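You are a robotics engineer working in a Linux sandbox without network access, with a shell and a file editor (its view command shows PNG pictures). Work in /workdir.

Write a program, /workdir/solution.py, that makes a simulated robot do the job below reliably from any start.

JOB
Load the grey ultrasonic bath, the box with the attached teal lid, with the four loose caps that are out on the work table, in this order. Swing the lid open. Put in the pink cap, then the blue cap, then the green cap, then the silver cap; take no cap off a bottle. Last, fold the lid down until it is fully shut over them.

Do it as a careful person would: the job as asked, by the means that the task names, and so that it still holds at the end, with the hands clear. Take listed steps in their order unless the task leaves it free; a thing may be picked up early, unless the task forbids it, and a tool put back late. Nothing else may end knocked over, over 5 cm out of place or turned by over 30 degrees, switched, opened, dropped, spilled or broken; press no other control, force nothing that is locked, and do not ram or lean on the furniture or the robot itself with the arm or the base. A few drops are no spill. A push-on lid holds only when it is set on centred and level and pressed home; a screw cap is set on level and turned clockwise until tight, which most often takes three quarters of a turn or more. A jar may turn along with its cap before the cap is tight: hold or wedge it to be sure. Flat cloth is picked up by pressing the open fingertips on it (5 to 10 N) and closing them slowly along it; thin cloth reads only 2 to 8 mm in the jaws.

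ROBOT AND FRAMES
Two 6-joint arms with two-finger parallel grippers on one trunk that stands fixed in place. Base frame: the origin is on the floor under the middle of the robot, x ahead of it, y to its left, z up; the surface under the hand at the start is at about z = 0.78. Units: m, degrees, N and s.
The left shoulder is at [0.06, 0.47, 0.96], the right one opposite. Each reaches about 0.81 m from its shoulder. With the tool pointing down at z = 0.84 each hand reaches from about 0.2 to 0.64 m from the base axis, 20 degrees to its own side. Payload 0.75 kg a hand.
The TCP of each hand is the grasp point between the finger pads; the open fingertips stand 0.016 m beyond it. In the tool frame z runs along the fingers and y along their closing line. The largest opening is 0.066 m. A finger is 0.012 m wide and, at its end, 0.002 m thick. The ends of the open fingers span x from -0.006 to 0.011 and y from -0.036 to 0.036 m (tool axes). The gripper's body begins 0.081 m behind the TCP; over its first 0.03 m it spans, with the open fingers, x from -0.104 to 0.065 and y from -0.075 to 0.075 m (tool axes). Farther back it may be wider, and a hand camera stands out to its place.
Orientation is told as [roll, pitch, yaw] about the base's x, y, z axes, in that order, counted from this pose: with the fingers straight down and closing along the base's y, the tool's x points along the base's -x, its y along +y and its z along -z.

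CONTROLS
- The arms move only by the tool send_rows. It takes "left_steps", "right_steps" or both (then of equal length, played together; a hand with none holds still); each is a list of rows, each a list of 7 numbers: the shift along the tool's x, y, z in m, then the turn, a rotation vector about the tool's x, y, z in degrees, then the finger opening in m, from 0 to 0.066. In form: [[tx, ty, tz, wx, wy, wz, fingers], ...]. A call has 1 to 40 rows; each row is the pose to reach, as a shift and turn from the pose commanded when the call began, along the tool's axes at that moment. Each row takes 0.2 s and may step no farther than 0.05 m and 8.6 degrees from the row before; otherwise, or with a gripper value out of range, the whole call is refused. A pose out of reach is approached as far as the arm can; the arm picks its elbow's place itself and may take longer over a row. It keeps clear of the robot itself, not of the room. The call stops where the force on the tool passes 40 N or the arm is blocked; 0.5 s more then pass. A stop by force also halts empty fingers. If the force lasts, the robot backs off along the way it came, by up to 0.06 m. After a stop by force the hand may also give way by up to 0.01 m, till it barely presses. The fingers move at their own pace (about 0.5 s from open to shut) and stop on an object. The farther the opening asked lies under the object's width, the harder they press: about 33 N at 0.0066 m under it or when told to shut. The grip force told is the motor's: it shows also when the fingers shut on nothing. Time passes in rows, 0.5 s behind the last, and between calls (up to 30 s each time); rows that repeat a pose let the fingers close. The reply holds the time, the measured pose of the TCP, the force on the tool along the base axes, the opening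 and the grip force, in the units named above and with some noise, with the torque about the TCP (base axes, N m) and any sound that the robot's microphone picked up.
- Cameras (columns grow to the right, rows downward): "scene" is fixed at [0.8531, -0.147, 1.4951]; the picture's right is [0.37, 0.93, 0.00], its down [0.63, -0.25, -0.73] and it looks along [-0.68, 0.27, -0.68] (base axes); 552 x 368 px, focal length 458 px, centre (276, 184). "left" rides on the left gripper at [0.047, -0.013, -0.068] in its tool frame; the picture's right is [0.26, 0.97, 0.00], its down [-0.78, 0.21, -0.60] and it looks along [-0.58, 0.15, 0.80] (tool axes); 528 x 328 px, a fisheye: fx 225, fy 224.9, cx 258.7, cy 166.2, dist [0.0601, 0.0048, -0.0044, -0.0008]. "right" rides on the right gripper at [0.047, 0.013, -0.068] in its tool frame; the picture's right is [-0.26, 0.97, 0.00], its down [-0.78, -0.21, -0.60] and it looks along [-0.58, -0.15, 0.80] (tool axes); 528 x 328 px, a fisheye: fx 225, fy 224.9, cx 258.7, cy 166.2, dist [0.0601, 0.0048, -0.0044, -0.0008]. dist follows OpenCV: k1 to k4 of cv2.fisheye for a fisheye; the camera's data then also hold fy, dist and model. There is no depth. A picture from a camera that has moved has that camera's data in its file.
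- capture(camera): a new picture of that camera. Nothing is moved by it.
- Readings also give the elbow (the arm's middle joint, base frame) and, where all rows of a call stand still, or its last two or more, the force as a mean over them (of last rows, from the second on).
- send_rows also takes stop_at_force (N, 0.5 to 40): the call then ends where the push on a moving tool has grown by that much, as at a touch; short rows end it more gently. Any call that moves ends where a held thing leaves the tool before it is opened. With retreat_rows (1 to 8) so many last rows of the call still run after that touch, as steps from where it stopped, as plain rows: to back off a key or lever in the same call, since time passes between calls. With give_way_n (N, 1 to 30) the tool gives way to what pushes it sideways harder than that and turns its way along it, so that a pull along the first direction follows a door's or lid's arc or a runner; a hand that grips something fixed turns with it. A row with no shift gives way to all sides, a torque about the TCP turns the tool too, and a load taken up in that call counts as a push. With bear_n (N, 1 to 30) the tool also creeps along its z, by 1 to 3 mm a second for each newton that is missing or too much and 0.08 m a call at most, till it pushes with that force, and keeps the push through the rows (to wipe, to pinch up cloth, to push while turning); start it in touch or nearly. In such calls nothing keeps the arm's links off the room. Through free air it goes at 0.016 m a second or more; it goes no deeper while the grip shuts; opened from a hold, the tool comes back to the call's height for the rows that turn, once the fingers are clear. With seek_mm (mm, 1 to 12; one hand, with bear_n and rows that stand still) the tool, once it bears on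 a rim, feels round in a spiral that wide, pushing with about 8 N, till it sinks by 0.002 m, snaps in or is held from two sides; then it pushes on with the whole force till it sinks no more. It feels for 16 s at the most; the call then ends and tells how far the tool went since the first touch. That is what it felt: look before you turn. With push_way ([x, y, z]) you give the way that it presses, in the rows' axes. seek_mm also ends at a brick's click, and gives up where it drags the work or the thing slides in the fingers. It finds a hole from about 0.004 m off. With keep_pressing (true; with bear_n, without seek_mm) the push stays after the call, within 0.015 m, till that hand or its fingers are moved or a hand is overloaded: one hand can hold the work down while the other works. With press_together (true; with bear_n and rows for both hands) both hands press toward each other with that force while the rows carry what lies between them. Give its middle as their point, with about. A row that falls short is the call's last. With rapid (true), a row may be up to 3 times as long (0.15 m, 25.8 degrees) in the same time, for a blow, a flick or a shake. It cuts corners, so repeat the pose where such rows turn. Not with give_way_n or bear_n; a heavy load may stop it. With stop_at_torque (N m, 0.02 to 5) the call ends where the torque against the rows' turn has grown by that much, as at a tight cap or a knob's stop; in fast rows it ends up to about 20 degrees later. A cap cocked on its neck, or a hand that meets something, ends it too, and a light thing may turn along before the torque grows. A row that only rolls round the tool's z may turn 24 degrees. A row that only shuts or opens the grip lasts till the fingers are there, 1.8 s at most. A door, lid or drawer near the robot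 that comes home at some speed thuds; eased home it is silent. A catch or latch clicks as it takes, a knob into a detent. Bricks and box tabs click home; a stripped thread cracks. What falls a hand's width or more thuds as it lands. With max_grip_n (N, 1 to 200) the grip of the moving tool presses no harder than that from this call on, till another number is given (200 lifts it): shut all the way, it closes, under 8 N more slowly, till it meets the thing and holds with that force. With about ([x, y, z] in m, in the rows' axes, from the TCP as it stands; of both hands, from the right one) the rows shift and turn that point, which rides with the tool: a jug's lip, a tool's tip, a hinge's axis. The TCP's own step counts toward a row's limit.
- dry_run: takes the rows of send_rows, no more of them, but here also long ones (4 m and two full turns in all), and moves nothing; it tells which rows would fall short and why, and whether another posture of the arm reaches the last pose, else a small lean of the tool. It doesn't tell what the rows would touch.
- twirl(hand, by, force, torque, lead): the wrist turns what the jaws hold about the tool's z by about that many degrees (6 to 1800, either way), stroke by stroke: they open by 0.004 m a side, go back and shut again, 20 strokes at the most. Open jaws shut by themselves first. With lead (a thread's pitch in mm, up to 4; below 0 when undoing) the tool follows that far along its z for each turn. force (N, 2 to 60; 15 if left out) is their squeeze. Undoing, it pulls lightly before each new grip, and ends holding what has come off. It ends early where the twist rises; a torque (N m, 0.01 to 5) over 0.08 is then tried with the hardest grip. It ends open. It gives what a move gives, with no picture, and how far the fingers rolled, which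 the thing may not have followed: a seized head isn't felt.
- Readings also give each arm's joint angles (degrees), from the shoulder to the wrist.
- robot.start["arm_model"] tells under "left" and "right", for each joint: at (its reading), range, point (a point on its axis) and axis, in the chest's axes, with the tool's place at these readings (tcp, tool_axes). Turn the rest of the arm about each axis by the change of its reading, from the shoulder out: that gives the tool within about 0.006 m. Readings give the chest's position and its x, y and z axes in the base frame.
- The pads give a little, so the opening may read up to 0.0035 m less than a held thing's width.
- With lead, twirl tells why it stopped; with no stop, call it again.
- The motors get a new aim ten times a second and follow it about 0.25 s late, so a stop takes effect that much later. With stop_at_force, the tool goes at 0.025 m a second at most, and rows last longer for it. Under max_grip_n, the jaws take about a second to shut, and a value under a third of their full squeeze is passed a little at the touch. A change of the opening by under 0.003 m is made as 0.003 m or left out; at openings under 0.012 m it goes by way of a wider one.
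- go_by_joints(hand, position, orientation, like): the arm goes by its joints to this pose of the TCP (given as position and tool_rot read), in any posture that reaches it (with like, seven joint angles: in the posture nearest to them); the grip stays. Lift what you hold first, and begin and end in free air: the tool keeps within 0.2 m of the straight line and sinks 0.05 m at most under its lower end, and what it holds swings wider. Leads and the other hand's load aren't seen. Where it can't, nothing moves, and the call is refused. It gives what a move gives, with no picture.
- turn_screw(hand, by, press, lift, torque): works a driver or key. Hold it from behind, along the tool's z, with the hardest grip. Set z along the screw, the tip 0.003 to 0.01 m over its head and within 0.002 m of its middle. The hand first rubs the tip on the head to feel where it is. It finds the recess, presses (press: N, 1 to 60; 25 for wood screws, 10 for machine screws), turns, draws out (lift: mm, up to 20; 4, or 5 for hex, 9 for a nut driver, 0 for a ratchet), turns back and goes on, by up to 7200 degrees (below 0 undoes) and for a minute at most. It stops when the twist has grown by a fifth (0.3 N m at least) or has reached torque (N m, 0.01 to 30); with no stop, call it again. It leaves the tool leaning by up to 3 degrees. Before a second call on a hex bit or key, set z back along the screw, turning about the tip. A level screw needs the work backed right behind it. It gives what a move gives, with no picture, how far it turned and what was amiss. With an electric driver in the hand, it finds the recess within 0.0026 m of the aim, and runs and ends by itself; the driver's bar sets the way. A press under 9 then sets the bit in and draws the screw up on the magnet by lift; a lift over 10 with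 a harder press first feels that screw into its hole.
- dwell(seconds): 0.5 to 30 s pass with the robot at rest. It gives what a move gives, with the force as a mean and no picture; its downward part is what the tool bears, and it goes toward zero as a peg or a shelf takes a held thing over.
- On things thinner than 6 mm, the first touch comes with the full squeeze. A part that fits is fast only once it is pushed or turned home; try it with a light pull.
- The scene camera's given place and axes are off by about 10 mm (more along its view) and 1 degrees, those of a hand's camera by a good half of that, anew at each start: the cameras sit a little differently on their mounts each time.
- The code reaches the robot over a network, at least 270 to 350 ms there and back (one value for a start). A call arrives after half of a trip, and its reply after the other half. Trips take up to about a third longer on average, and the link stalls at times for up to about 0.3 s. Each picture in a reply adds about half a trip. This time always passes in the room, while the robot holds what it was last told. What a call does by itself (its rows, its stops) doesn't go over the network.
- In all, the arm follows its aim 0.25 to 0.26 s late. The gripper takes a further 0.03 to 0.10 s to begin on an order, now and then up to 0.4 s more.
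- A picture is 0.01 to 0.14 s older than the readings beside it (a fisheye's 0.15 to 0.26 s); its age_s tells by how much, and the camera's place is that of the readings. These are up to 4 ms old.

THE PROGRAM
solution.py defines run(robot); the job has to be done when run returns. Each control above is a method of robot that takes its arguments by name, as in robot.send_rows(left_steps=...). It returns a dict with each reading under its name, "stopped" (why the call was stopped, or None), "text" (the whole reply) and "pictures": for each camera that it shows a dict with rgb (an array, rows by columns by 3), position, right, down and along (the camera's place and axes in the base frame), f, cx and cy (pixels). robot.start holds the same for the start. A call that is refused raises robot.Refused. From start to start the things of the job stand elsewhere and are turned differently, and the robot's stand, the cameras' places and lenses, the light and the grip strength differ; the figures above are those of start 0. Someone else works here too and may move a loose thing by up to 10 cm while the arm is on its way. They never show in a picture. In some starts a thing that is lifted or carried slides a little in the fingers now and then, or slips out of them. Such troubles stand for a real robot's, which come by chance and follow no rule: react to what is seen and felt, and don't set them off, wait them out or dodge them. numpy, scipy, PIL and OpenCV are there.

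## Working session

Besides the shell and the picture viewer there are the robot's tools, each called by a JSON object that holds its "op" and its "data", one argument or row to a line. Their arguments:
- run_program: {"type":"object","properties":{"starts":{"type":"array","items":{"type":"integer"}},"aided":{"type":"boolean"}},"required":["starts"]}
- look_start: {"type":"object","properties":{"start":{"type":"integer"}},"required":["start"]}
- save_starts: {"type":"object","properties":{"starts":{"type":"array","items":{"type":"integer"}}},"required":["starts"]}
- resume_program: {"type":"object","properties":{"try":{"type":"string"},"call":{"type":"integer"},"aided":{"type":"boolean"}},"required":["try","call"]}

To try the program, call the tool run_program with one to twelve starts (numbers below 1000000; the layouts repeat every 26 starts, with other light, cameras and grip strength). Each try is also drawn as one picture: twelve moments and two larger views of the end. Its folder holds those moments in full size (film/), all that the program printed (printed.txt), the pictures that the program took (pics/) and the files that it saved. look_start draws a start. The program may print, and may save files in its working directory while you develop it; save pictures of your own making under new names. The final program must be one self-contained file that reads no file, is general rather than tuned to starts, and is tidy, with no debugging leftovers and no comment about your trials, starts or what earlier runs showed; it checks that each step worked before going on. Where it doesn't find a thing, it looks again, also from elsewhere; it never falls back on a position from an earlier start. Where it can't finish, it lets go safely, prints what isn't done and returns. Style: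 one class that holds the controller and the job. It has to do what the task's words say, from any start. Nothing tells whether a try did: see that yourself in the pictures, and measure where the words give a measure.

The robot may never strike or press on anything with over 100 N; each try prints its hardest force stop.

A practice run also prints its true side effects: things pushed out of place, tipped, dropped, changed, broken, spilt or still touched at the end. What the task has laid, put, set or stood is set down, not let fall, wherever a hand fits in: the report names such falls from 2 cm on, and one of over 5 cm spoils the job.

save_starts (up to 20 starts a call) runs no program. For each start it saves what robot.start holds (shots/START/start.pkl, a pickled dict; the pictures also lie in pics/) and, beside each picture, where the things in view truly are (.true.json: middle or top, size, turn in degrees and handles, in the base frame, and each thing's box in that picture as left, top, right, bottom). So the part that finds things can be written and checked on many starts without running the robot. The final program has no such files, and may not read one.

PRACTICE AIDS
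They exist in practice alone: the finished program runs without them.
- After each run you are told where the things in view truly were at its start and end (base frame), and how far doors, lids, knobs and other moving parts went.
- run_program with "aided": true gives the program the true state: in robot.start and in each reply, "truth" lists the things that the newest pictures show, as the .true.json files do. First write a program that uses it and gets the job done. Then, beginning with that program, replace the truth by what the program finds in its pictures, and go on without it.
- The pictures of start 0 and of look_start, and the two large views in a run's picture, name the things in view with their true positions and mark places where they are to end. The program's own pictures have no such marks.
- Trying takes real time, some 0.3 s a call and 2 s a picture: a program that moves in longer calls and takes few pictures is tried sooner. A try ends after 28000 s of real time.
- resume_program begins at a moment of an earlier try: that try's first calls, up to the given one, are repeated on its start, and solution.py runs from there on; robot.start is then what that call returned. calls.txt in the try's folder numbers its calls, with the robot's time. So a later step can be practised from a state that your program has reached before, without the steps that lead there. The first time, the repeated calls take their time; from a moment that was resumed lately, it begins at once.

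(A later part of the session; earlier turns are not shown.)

View /workdir/v/a.png

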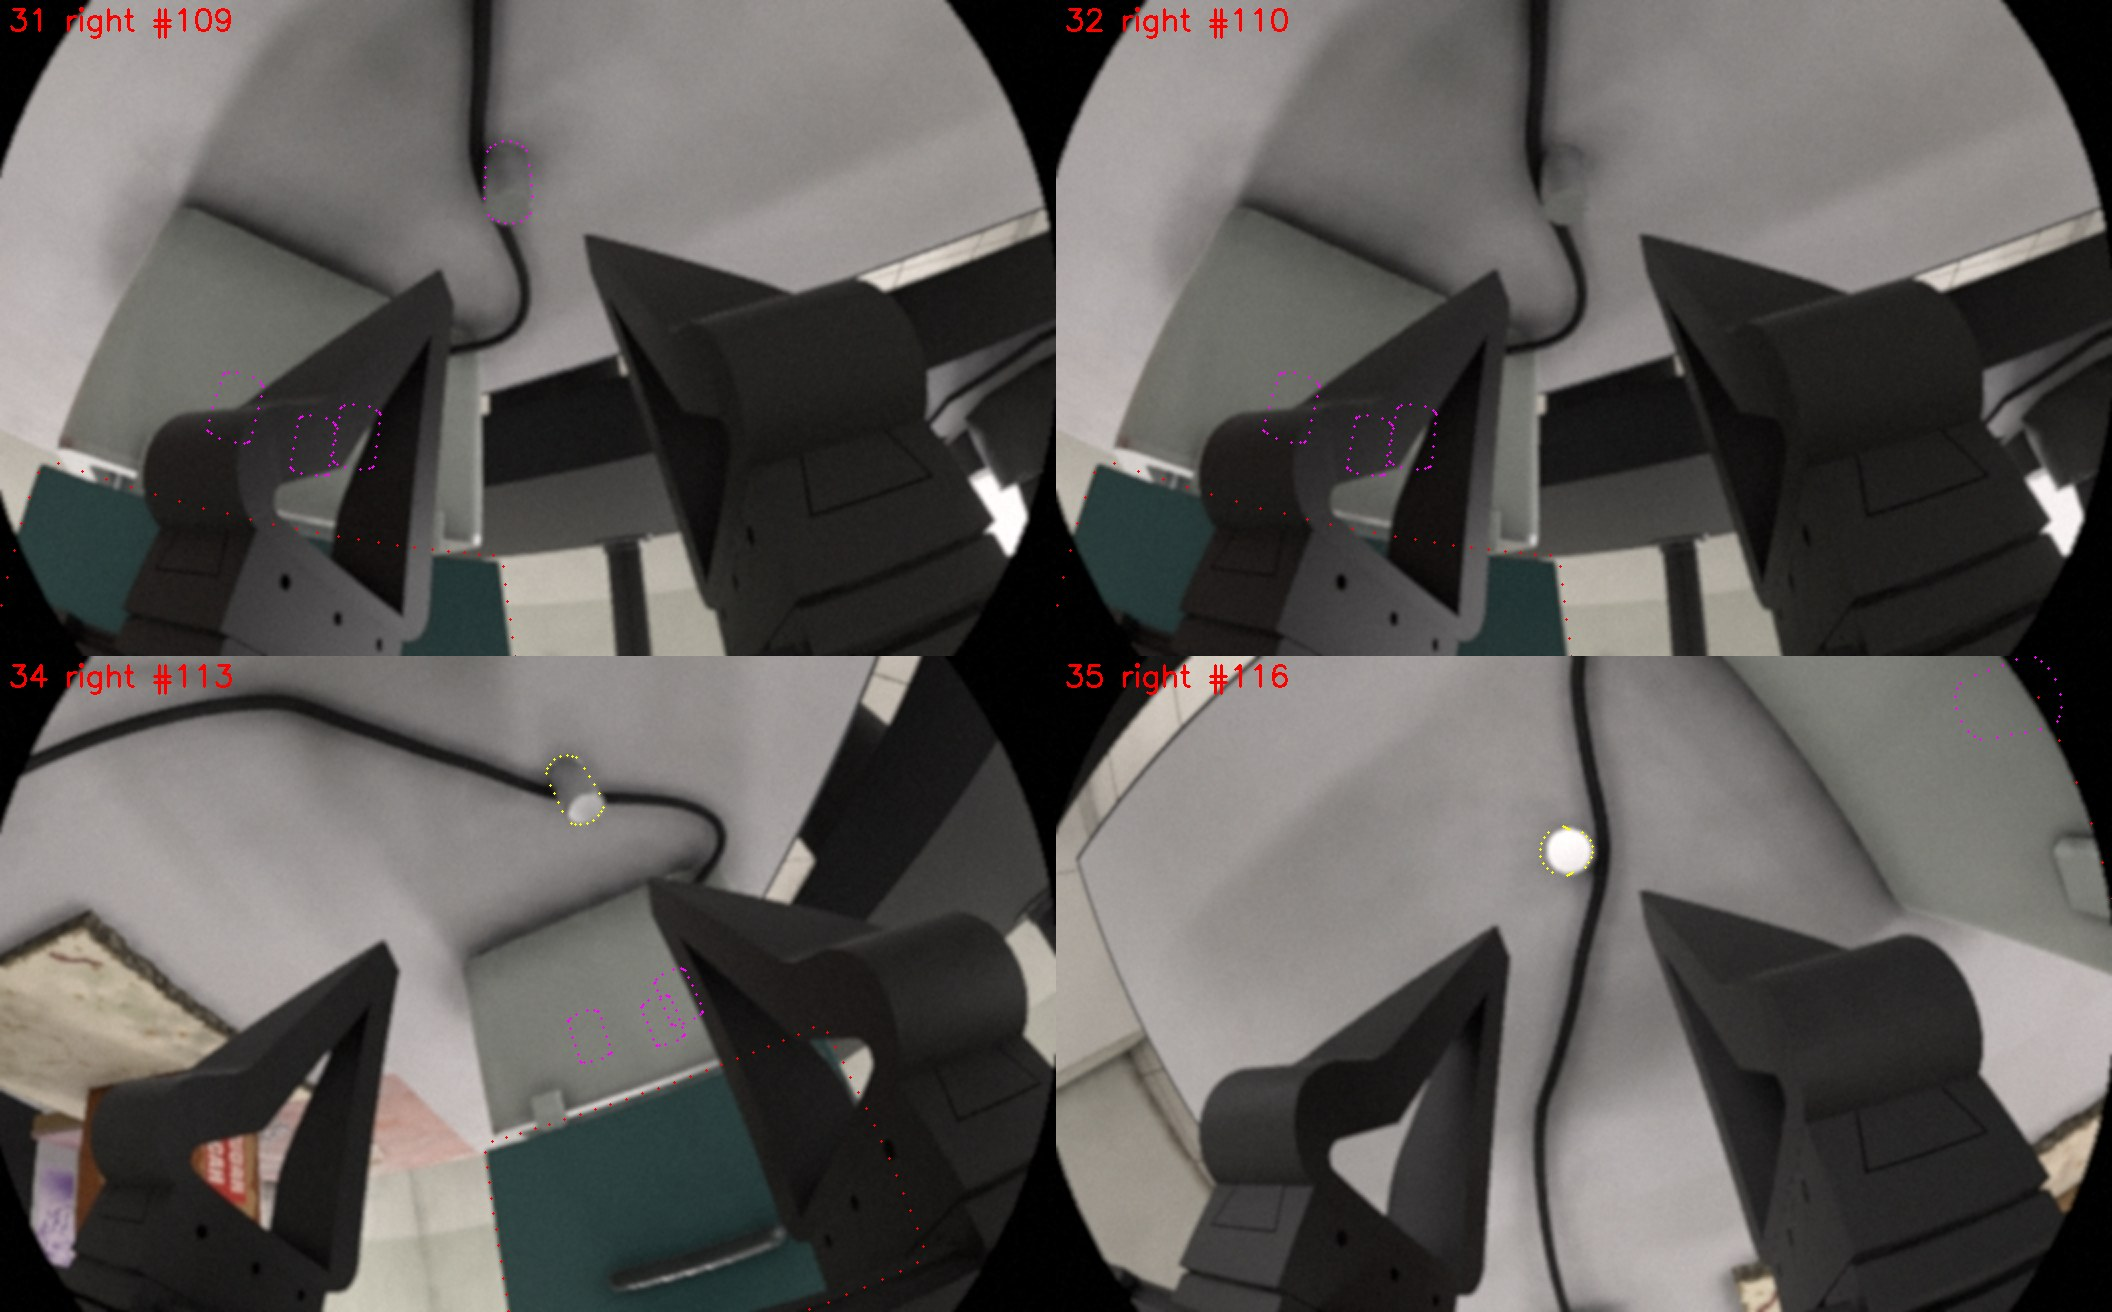

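```bash
cd /workdir && wc -l core.py && sed -n 1,420p core.py
```

```text
1374 core.py
"""Load the four loose caps into the ultrasonic bath, then shut its lid.

The joint readings and the camera mounts are several millimetres and degrees off, so a Kalman
filter estimates these errors together with the places of the bath, its lid and the caps, from
outlines in the pictures. Every move is searched against a model of the hand and of the things
round it, and is sent with the friction of the joints made up for.
Lengths are in metres and angles in radians.
"""
from types import SimpleNamespace

import cv2
import numpy as np
from scipy.ndimage import distance_transform_edt, map_coordinates
from scipy.spatial.transform import Rotation

DEG = np.pi / 180
X, Y, Z = 0, 1, 2
SQUARE = np.array([[1, 1, 0], [1, -1, 0], [-1, 1, 0], [-1, -1, 0]])

# The robot.
HANDS = ("left", "right")
SIDE = {"left": 1, "right": -1}
OTHER = {"left": "right", "right": "left"}
SHOULDER = {hand: np.array([0.06, 0.47 * SIDE[hand], 0.96]) for hand in HANDS}
PARKING = {hand: np.array([0.28, 0.42 * SIDE[hand], 1.1]) for hand in HANDS}
UPPER_ARM, CRANK, FOREARM, WRIST = np.hypot(0.3, 0.06), np.arctan2(0.06, 0.3), 0.3, 0.1997
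LOWEST = np.array([-100, -60, 28, -145, 14, -158]) * DEG
HIGHEST = np.array([100, 65, 140, 145, 108, 158]) * DEG
# A joint's reading less its command, turning up and turning down; and per metre of the arm's stretch.
LAG = np.array([[-0.14, -0.5, -0.1, -0.25, -0.2, -0.27], [0.17, 0.0, 0.75, 0.3, 0.25, 0.27]]) * DEG
LAG_BY_STRETCH = np.array([[0, 1.5, 0, 0, 0, 0], [0, 5.15, 0, 0, 0, 0]]) * DEG
DOWN = np.diag([-1.0, 1.0, -1.0])
WIDE_OPEN = 0.066
PAD_X = 0.004
# Sections of a finger: z, lowest and highest x, inner and outer y beyond half the opening.
FINGER = np.array([[-0.073, -0.020, 0.020, 0.006, 0.026],
                   [-0.048, -0.028, 0.028, 0.006, 0.026],
                   [-0.033, -0.018, 0.023, 0.004, 0.022],
                   [-0.012, -0.0105, 0.0165, 0.002, 0.0138],
                   [0.016, -0.001, 0.009, 0.0, 0.001]])
# Boxes round the fingertips, the fingers and the body of a hand: centre and half size.
HAND_BOXES = (((0, 0, -0.002), (0.017, 0.022, 0.018)), ((0, 0, -0.045), (0.028, 0.036, 0.03)),
              ((-0.022, 0, -0.16), (0.092, 0.078, 0.09)))
# The outline of a fingertip as the hand's camera sees it.
FINGERTIP = np.array([[0.01459, 0.01377, -0.012], [0.00923, 0.00023, 0.016],
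                      [-0.00092, 0.0, 0.016], [-0.01046, 0.00251, -0.012]])

# The work. The bath's frame has x along the hinge and y toward it; the lid's lies in the hinge.
TABLE, TANK_FLOOR, RIM = 0.78, 0.835, 0.901
WORK_AREA = np.array([[0.23, -0.42], [0.67, 0.42]])
GRID_STEP = 0.003
TABLE_GRID = np.stack(np.meshgrid(*(np.arange(*ends, GRID_STEP) for ends in WORK_AREA.T),
                                  [TABLE + 0.005]), -1)[:, :, 0]
BODY_HALF = np.array([0.088, 0.056])
TANK_HALF, TANK_CORNER = np.array([0.074, 0.042]), 0.012
HINGE = np.array([0.0, 0.060, RIM])
LID_CENTRE, LID_HALF = np.array([0.0, -0.0615, 0.0015]), np.array([0.088, 0.056, 0.0015])
BAR, BAR_HALF, BAR_RADIUS = np.array([0.0, -0.080, 0.029]), 0.028, 0.004
CAP_SIZE = {"pink": (0.0105, 0.0135), "blue": (0.0105, 0.0135),
            "green": (0.0105, 0.0135), "silver": (0.0085, 0.014)}

# The angles to which the lid is led, and those by which it is judged.
LID_OPEN, LID_HOME = 97 * DEG, -3 * DEG
LID_OPEN_ENOUGH, LID_STAYS, LID_SHUT = 88 * DEG, 68 * DEG, 3 * DEG
LID_GAP, LID_FORCE, CAP_FORCE = 0.024, 8, 14
LID_GRIP, CAP_GRIP = np.array([PAD_X, 0, 0.004]), np.array([PAD_X, 0, 0.008])
# Where the lid can be pinched: the place, how far along the hinge from it, and the tool's rolls.
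LID_HOLDS = {"bar": (BAR, 0.012, (-80 * DEG, 50 * DEG)),
             "edge": (np.array([0, -0.107, 0.0015]), 0.078, (-98 * DEG, -82 * DEG))}
HANDOVER_ANGLES, HANDOVER_COST, RELAY_COST = (30 * DEG, 45 * DEG), 7, 10
# A move that costs this much breaks a joint's limit or touches something.
UNSAFE = 100

# The filter's state.
BATH, LID, BATH_AND_LID = slice(0, 3), 3, slice(0, 4)
OFFSETS = {"left": slice(4, 10), "right": slice(10, 16)}
MOUNT = {"left": slice(16, 22), "right": slice(22, 28), "scene": slice(28, 34)}
PLAY = slice(34, 40)
CAP = {name: slice(40 + 3 * i, 43 + 3 * i) for i, name in enumerate(CAP_SIZE)}
BATH_DOUBT = np.array([0.08, 0.08, 2.0])
OFFSET_DOUBT = np.array([1.3, 1.3, 1.3, 2.3, 2.3, 2.3]) * DEG
PLAY_DOUBT = np.array([0.08, 0.08, 0.1, 0.25, 0.25, 0.25]) * DEG
HAND_MOUNT_DOUBT = np.repeat([0.0055, 0.5 * DEG], 3)
SCENE_MOUNT_DOUBT = np.repeat([0.010, 1.0 * DEG], 3)
CAP_DOUBT = np.array([0.02, 0.02, 0.3])
LID_MOVED_DOUBT = np.array([0.006, 0.006, 2 * DEG, 60 * DEG])
BATH_MOVED_DOUBT = np.array([0.06, 0.06, 20 * DEG, 3 * DEG])


# ---------------------------------------------------------------------------- geometry

def norm(v):
    return np.linalg.norm(v, axis=-1)


def unit(v):
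    return v / (norm(v)[..., None] + 1e-12)


def dot(a, b):
    return (a * b).sum(-1)


def vector(*parts):
    return np.stack(np.broadcast_arrays(*parts), -1)


def apply(R, v):
    return (R @ np.asarray(v)[..., None])[..., 0]


def back(R):
    return np.swapaxes(R, -1, -2)


def turn(axis, angle):
    """Rotation matrices about one of the axes."""
    i, j = (axis + 1) % 3, (axis + 2) % 3
    R = np.zeros(np.shape(angle) + (3, 3))
    R[..., axis, axis] = 1
    R[..., i, i] = R[..., j, j] = np.cos(angle)
    R[..., j, i] = np.sin(angle)
    R[..., i, j] = -np.sin(angle)
    return R


def aimed(heading, lean, side):
    """Tool orientation: down, turned to a heading, leant about its closing line and across it."""
    return turn(Z, heading) @ turn(X, side) @ turn(Y, lean) @ DOWN


def forward(hand, q):
    """Position and orientation of the tool, and the elbow's place, at these joint angles."""
    swivel = turn(Z, q[..., 0])
    elbow = SHOULDER[hand] + UPPER_ARM * (swivel @ turn(Y, q[..., 1] + CRANK))[..., Z]
    forearm = swivel @ turn(Y, q[..., 1] + q[..., 2])
    R = forearm @ turn(Z, q[..., 3]) @ turn(Y, q[..., 4]) @ turn(Z, q[..., 5])
    return elbow + FOREARM * forearm[..., Z] + WRIST * R[..., Z], R, elbow


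def inverse(hand, p, R):
    """Joint angles for a pose of the tool; out of reach, the elbow's falls below its range."""
    w = p - WRIST * R[..., Z] - SHOULDER[hand]
    swivel = np.arctan2(w[..., Y], w[..., X])
    c = (dot(w, w) - UPPER_ARM ** 2 - FOREARM ** 2) / (2 * UPPER_ARM * FOREARM)
    bend = np.arccos(np.clip(c, -1, 1)) - np.maximum(c - 1, 0)
    lift = (np.arctan2(norm(w[..., :2]), w[..., Z])
            - np.arctan2(FOREARM * np.sin(bend), UPPER_ARM + FOREARM * np.cos(bend)))
    M = back(turn(Z, swivel) @ turn(Y, lift + bend)) @ R
    return vector(swivel, lift - CRANK, bend + CRANK, np.arctan2(M[..., 1, 2], M[..., 0, 2]),
                  np.arccos(np.clip(M[..., 2, 2], -1, 1)), np.arctan2(M[..., 2, 1], -M[..., 2, 0]))


def step_sizes(hand, path, shift, swing):
    """The steps of a joint path, in units of this shift or this swing."""
    p, R, _ = forward(hand, path)
    swings = np.maximum(Rotation.from_matrix(back(R[:-1]) @ R[1:]).magnitude(),
                        np.abs(np.diff(path, axis=0)).max(1))
    return np.maximum(norm(np.diff(p, axis=0)) / shift, swings / swing)


def subdivide(hand, path, shift, swing):
    """The joint path in steps that shift and swing the tool by no more than about this much."""
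    counts = step_sizes(hand, path, shift, swing).astype(int) + 1
    return np.vstack([path[:1]] + [np.linspace(a, b, n + 1)[1:]
                                   for a, b, n in zip(path, path[1:], counts)])


def resample(path, times, count):
    """The path, whose points are passed at these times, at so many even times."""
    return vector(*(np.interp(np.linspace(times[0], times[-1], count), times, joint) for joint in path.T))


def paced(hand, path, pace):
    """The joint path in even steps, which are shorter where the arm is nearly straight."""
    path = subdivide(hand, path, 0.01, 2 * DEG)
    speeds = pace * np.interp(path[1:, 2], [30 * DEG, 60 * DEG], [0.4, 1])
    rows = np.r_[0, np.cumsum(step_sizes(hand, path, 0.036, 7.5 * DEG) / speeds + 1e-9)]
    return resample(path, rows, int(rows[-1]) + 2)


def joint_lags(hand, q):
    """How far friction and weight keep each joint from its command, turning up and turning down."""
    p, R, _ = forward(hand, q)
    return LAG + LAG_BY_STRETCH * norm((p - WRIST / 2 * R[:, Z] - SHOULDER[hand])[:2])


def hand_spheres(hand, gap):
    """Centres in the tool's frame and radii of spheres that cover the hand and its wrist."""
    z = np.linspace(FINGER[0, 0], FINGER[-1, 0], 11)
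    low, high, inner, outer = (np.interp(z, FINGER[:, 0], column) for column in FINGER.T[1:])
    edges = [(low, inner), (high, inner), (low, outer), (high, outer), ((low + high) / 2, outer)]
    fingers = [vector(x, sign * (y + gap / 2), z, 0.0) for x, y in edges for sign in (1, -1)]
    rail = [(x, y, -0.087, 0.016) for x in (-0.008, 0.008) for y in np.linspace(-0.064, 0.064, 7)]
    housing = [(x, y, z, 0.02) for x, z in ((-0.1, -0.11), (-0.08, -0.122)) for y in (-0.01, 0.01)]
    rest = [(-0.05, 0, -0.12, 0.02), (-0.015, 0, -0.11, 0.033), (0.028, 0, -0.095, 0.016),
            (0.052, -0.015 * SIDE[hand], -0.082, 0.016),
            (0, 0, -0.14, 0.035), (0, 0, -0.17, 0.035), (0, 0, -0.2, 0.035)]
    spheres = np.vstack(fingers + rail + housing + rest)
    return spheres[:, :3], spheres[:, 3]


def box_distance(points, centre, half):
    """Signed distance from a box; the points' coordinates come as a list of arrays."""
    beyond = [np.abs(p - float(c)) - float(h) for p, c, h in zip(points, centre, half)]
    outside = np.sqrt(sum(np.maximum(d, 0) ** 2 for d in beyond))
    return outside + np.minimum(np.maximum.reduce(beyond), 0)


def lid_pose(state):
    """The lid's frame for states that begin with the bath's x, y, heading and the lid's angle."""
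    bath = turn(Z, state[..., 2])
    origin = vector(state[..., 0], state[..., 1], 0.0) + bath @ HINGE
    return origin, bath @ turn(X, -state[..., LID])


def lid_slant(state, eye):
    """How squarely the lid faces an eye: 1 from straight over it, 0 from its edge."""
    origin, axes = lid_pose(state)
    return np.abs(unit(eye - origin - axes @ LID_CENTRE) @ axes[:, Z])


def evolve(rng, cost, population, spread, rounds=8, brood=300, bounds=(-np.inf, np.inf)):
    """Random search: mutate the best of a population by ever less. Gives them and their costs."""
    costs = cost(population)
    for k in range(rounds):
        best = np.argsort(costs)[:max(4, brood // 10)]
        parents = population[rng.choice(best, brood)]
        sizes = 0.04 ** (k / rounds) * rng.uniform(0.2, 1.0, (brood, 1))
        young = np.clip(parents + sizes * spread * rng.normal(size=parents.shape), *bounds)
        population, costs = np.vstack([population[best], young]), np.r_[costs[best], cost(young)]
    return population[costs.argmin()], costs.min()


# ---------------------------------------------------------------------------- pictures

def project(lens, Q):
    """Pixels of points given in the camera's frame."""
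    focal = np.array([lens["f"], lens.get("fy", lens["f"])])
    centre = np.array([lens["cx"], lens["cy"]]) - 0.5
    if lens.get("model") != "fisheye":
        return centre + focal * Q[..., :2] / np.maximum(Q[..., 2:], 1e-3)
    angle = np.minimum(np.arctan2(norm(Q[..., :2]), Q[..., Z]), 1.6)
    bent = angle * np.polyval([*lens["dist"][::-1], 1], angle ** 2)
    return centre + focal * unit(Q[..., :2]) * bent[..., None]


def pick(image, pixels):
    """The image's values at the nearest pixels."""
    height, width = image.shape[:2]
    at = np.clip(pixels + 0.5, 0, [width - 1, height - 1]).astype(int)
    return image[at[..., 1], at[..., 0]]


def log_colours(smooth):
    """Green over red, blue over green and brightness, as logarithms."""
    red, green, blue = np.moveaxis(np.log(smooth + 6), -1, 0)
    return vector(green - red, blue - green, green)


def valid_pixels(lens):
    """Where the picture shows the room: off its border, and inside a fisheye's circle."""
    height, width = lens["rgb"].shape[:2]
    valid = np.zeros((height, width), bool)
    valid[2:-2, 2:-2] = True
    if lens.get("model") == "fisheye":
        rows, columns = np.indices(valid.shape)
        valid &= np.hypot(columns - lens["cx"], rows - lens["cy"]) < 0.475 * width
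    return valid


def classify(colours, valid):
    """For each part, an image: 1 where it has the part's colour, -1 where not, 0 if unsure."""
    a, b, light = np.moveaxis(colours, -1, 0)
    masks = {"lid": (a > 0.14) & (np.abs(b) < 0.35 * a) & (b < 0.08),
             "pink": (a < -0.2) & (b > -0.02 * a) & (b < -0.5 * a) & (light > -1.5),
             "blue": (a > 0.18) & (b > 0.2 * a) & (b < 0.8 * a) & (light > -1.2),
             "green": (b < -0.18) & (a > -0.15 * b) & (a < -0.9 * b) & (light > -1.2),
             "silver": (np.hypot(a, b) < 0.12) & (light > -1.0),
             "fingers": light < -0.6}
    other = np.where(light > -0.7, -1, 0)
    square = np.ones((3, 3), np.uint8)
    return {part: np.where(cv2.morphologyEx(mask.astype(np.uint8), cv2.MORPH_OPEN, square), 1, other)
            * valid for part, mask in masks.items()}


def edge_directions(smooth):
    """Doubled-angle direction of the edge at each pixel, fading to nothing in the grain."""
    gx, gy = (cv2.Sobel(smooth, cv2.CV_32F, *order) / 8 for order in ((1, 0), (0, 1)))
    tensor = vector(dot(gx, gx) - dot(gy, gy), 2 * dot(gx, gy), dot(gx, gx) + dot(gy, gy))
    tensor = cv2.GaussianBlur(tensor, (0, 0), 0.7)
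    grain = 3 * np.percentile(tensor[..., 2][smooth[..., 1] > 40], 30) + 2
    return tensor[..., :2] / (tensor[..., 2:] + grain)


def find_edges(view, part, pixels, normals, reach):
    """How far along each normal the part's edge lies, and where one was found."""
    steps = np.arange(-reach - 0.75, reach + 0.8, 0.25)
    line = pixels[:, None] + steps[:, None] * normals[:, None]
    profile = vector(*(map_coordinates(plane, [line[..., 1], line[..., 0]], order=1, mode="nearest")
                       for plane in np.moveaxis(view.smooth, -1, 0)))
    contrast = norm(profile[:, 6:] - profile[:, :-6])
    steps, line = steps[3:-3], line[:, 3:-3]
    inside, outside = (pick(view.kinds[part], line + k * normals[:, None]) for k in (-2.5, 3))
    fits = (inside == 1) & ((outside != 0) if part == "silver" else (outside == -1))
    peak = (contrast * fits * np.exp(-0.5 * (steps / reach) ** 2)).argmax(1)[:, None]
    top = np.take_along_axis(contrast, peak, 1)
    weights = np.maximum(contrast - 0.7 * top, 0) * (np.abs(steps - steps[peak]) < 1.6) + 1e-9
    found = np.take_along_axis(fits, peak, 1) & (top > 3) & (np.abs(steps[peak]) < reach - 0.2)
    return weights @ steps / weights.sum(1), found[:, 0]


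def lid_outline(eye):
    """Points on the lid's silhouette as seen from eye, and outward directions; in its frame."""
    eye = eye - LID_CENTRE
    points, outward = [], []
    for axis, count in ((X, 14), (Y, 22)):
        for sign in (1, -1):
            edge = np.zeros((count, 3))
            edge[:, axis] = sign * LID_HALF[axis]
            edge[:, 1 - axis] = np.linspace(-1, 1, count) * (LID_HALF[1 - axis] - 0.005)
            edge[:, Z] = LID_HALF[Z] * np.sign(eye[Z]) * np.sign(LID_HALF[axis] - sign * eye[axis])
            across = unit(np.cross(np.eye(3)[1 - axis], edge - eye))
            points.append(edge + LID_CENTRE)
            outward.append(across * np.sign(dot(across, edge))[:, None])
    return np.vstack(points), np.vstack(outward)


def fingers_outline(eye, gap):
    """Points on the fingertips' silhouettes, and outward directions; in the tool's frame."""
    points, outward = [], []
    for sign in (1, -1):
        corners = (FINGERTIP + [0, gap / 2, 0]) * [1, sign, 1]
        for a, b, count in zip(corners, corners[1:], (12, 3, 12)):
            edge = np.linspace(a, b, count + 2)[1:-1]
            across = unit(np.cross(b - a, edge - eye))
            points.append(edge)
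            outward.append(across * np.sign(dot(across, edge - corners.mean(0)))[:, None])
    return np.vstack(points), np.vstack(outward)


def cap_outline(eye, radius, half):
    """Points on a cap's silhouette and, last, on the inner rim of the end that faces the eye, with
    outward directions; in its frame, z being its axis."""
    sight = unit(-eye)[..., None, :]
    facing = -np.sign(sight[..., Z])
    sideways = unit(np.cross([0.0, 0.0, 1.0], sight))
    arc = np.linspace(35, 145, 8) * DEG
    angles = np.r_[arc, -arc, np.repeat([0, np.pi], 4), np.zeros(8)] - facing * np.r_[np.zeros(24), arc]
    outward = np.cos(angles)[..., None] * sideways + np.sin(angles)[..., None] * np.cross(sight, sideways)
    ends = np.sign(outward[..., Z] - radius * sight[..., Z] / norm(eye)[..., None])
    ends[..., 16:24] = np.tile(np.linspace(-0.7, 0.7, 4), 2)
    ends[..., 24:] = facing
    return radius * unit(outward * [1, 1, 0]) + vector(0, 0, half * ends), outward


class BathLoader:
    """The estimate of the scene, the controller of both arms and the job."""

    def __init__(self, robot):
        self.robot = robot
        self.reading = robot.start
        self.rng = np.random.default_rng(0)
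        doubts = np.r_[BATH_DOUBT, 0.3 * DEG, OFFSET_DOUBT, OFFSET_DOUBT, HAND_MOUNT_DOUBT,
                       HAND_MOUNT_DOUBT, SCENE_MOUNT_DOUBT, PLAY_DOUBT, np.tile(CAP_DOUBT, 4)]
        self.state = np.zeros(len(doubts))
        self.state[:2] = WORK_AREA.mean(0)
        self.covariance = np.diag(doubts ** 2)
        self.bath_known = False
        self.caps = {name: SimpleNamespace(known=False, lying=False, floor=TABLE)
                     for name in CAP_SIZE}
        self.white = {}
        self.mounts = {}
        self.gap = {hand: WIDE_OPEN for hand in HANDS}
        self.command = {}
        self.extra_lag = {hand: np.zeros_like(LAG) for hand in HANDS}
        self.adrift = set(HANDS)
        self.stance = dict.fromkeys(HANDS)
        self.held = None
        self.seen = set()
        self.over_tank = set()
        self.cord = np.zeros(TABLE_GRID.shape[:2], bool)
        self.cord_distance = np.ones(self.cord.shape)

    # ------------------------------------------------------------------------ seeing

    def tool_reading(self, hand):
        rotation = Rotation.from_euler("xyz", self.reading[f"{hand}_tool_rot"], degrees=True)
        return np.array(self.reading[f"{hand}_position"]), rotation.as_matrix() @ DOWN

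    def forget(self, where, doubt):
        """Make a part of the state this uncertain, and independent of the rest."""
        self.covariance[where, :] = self.covariance[:, where] = 0
        self.covariance[where, where] = np.diag(np.square(doubt))

    def prepare(self, camera, lens):
        """A picture with its camera's place (on the hand, for a hand's camera) and its colours."""
        p = np.array(lens["position"])
        R = Rotation.from_matrix(np.c_[lens["right"], lens["down"], lens["along"]]).as_matrix()
        view = SimpleNamespace(camera=camera, lens=lens, p=p, R=R, valid=valid_pixels(lens))
        if camera in HANDS:
            tool, axes = self.tool_reading(camera)
            view.p, view.R = axes.T @ (p - tool), axes.T @ R
            view.joints = inverse(camera, tool, axes)
            view.gap = self.reading[f"{camera}_finger_gap"]
            self.mounts[camera] = view.p
        self.state[PLAY] = 0
        self.forget(PLAY, PLAY_DOUBT)
        view.smooth = cv2.GaussianBlur(lens["rgb"].astype(np.float32), (0, 0), 0.8)
        colours = log_colours(view.smooth)
        if camera not in self.white:
            self.white[camera] = self.table_colour(view, colours)
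        view.kinds = classify(colours - self.white[camera], view.valid)
        view.edges = edge_directions(view.smooth)
        view.plain = cv2.erode((view.kinds["silver"] == 1).astype(np.uint8), np.ones((5, 5), np.uint8)) > 0
        return view

    def table_colour(self, view, colours):
        """How the grey table looks to this camera."""
        spots = vector(*np.meshgrid(np.arange(0.3, 0.6, 0.01), np.arange(-0.4, 0.4, 0.01)), TABLE)
```

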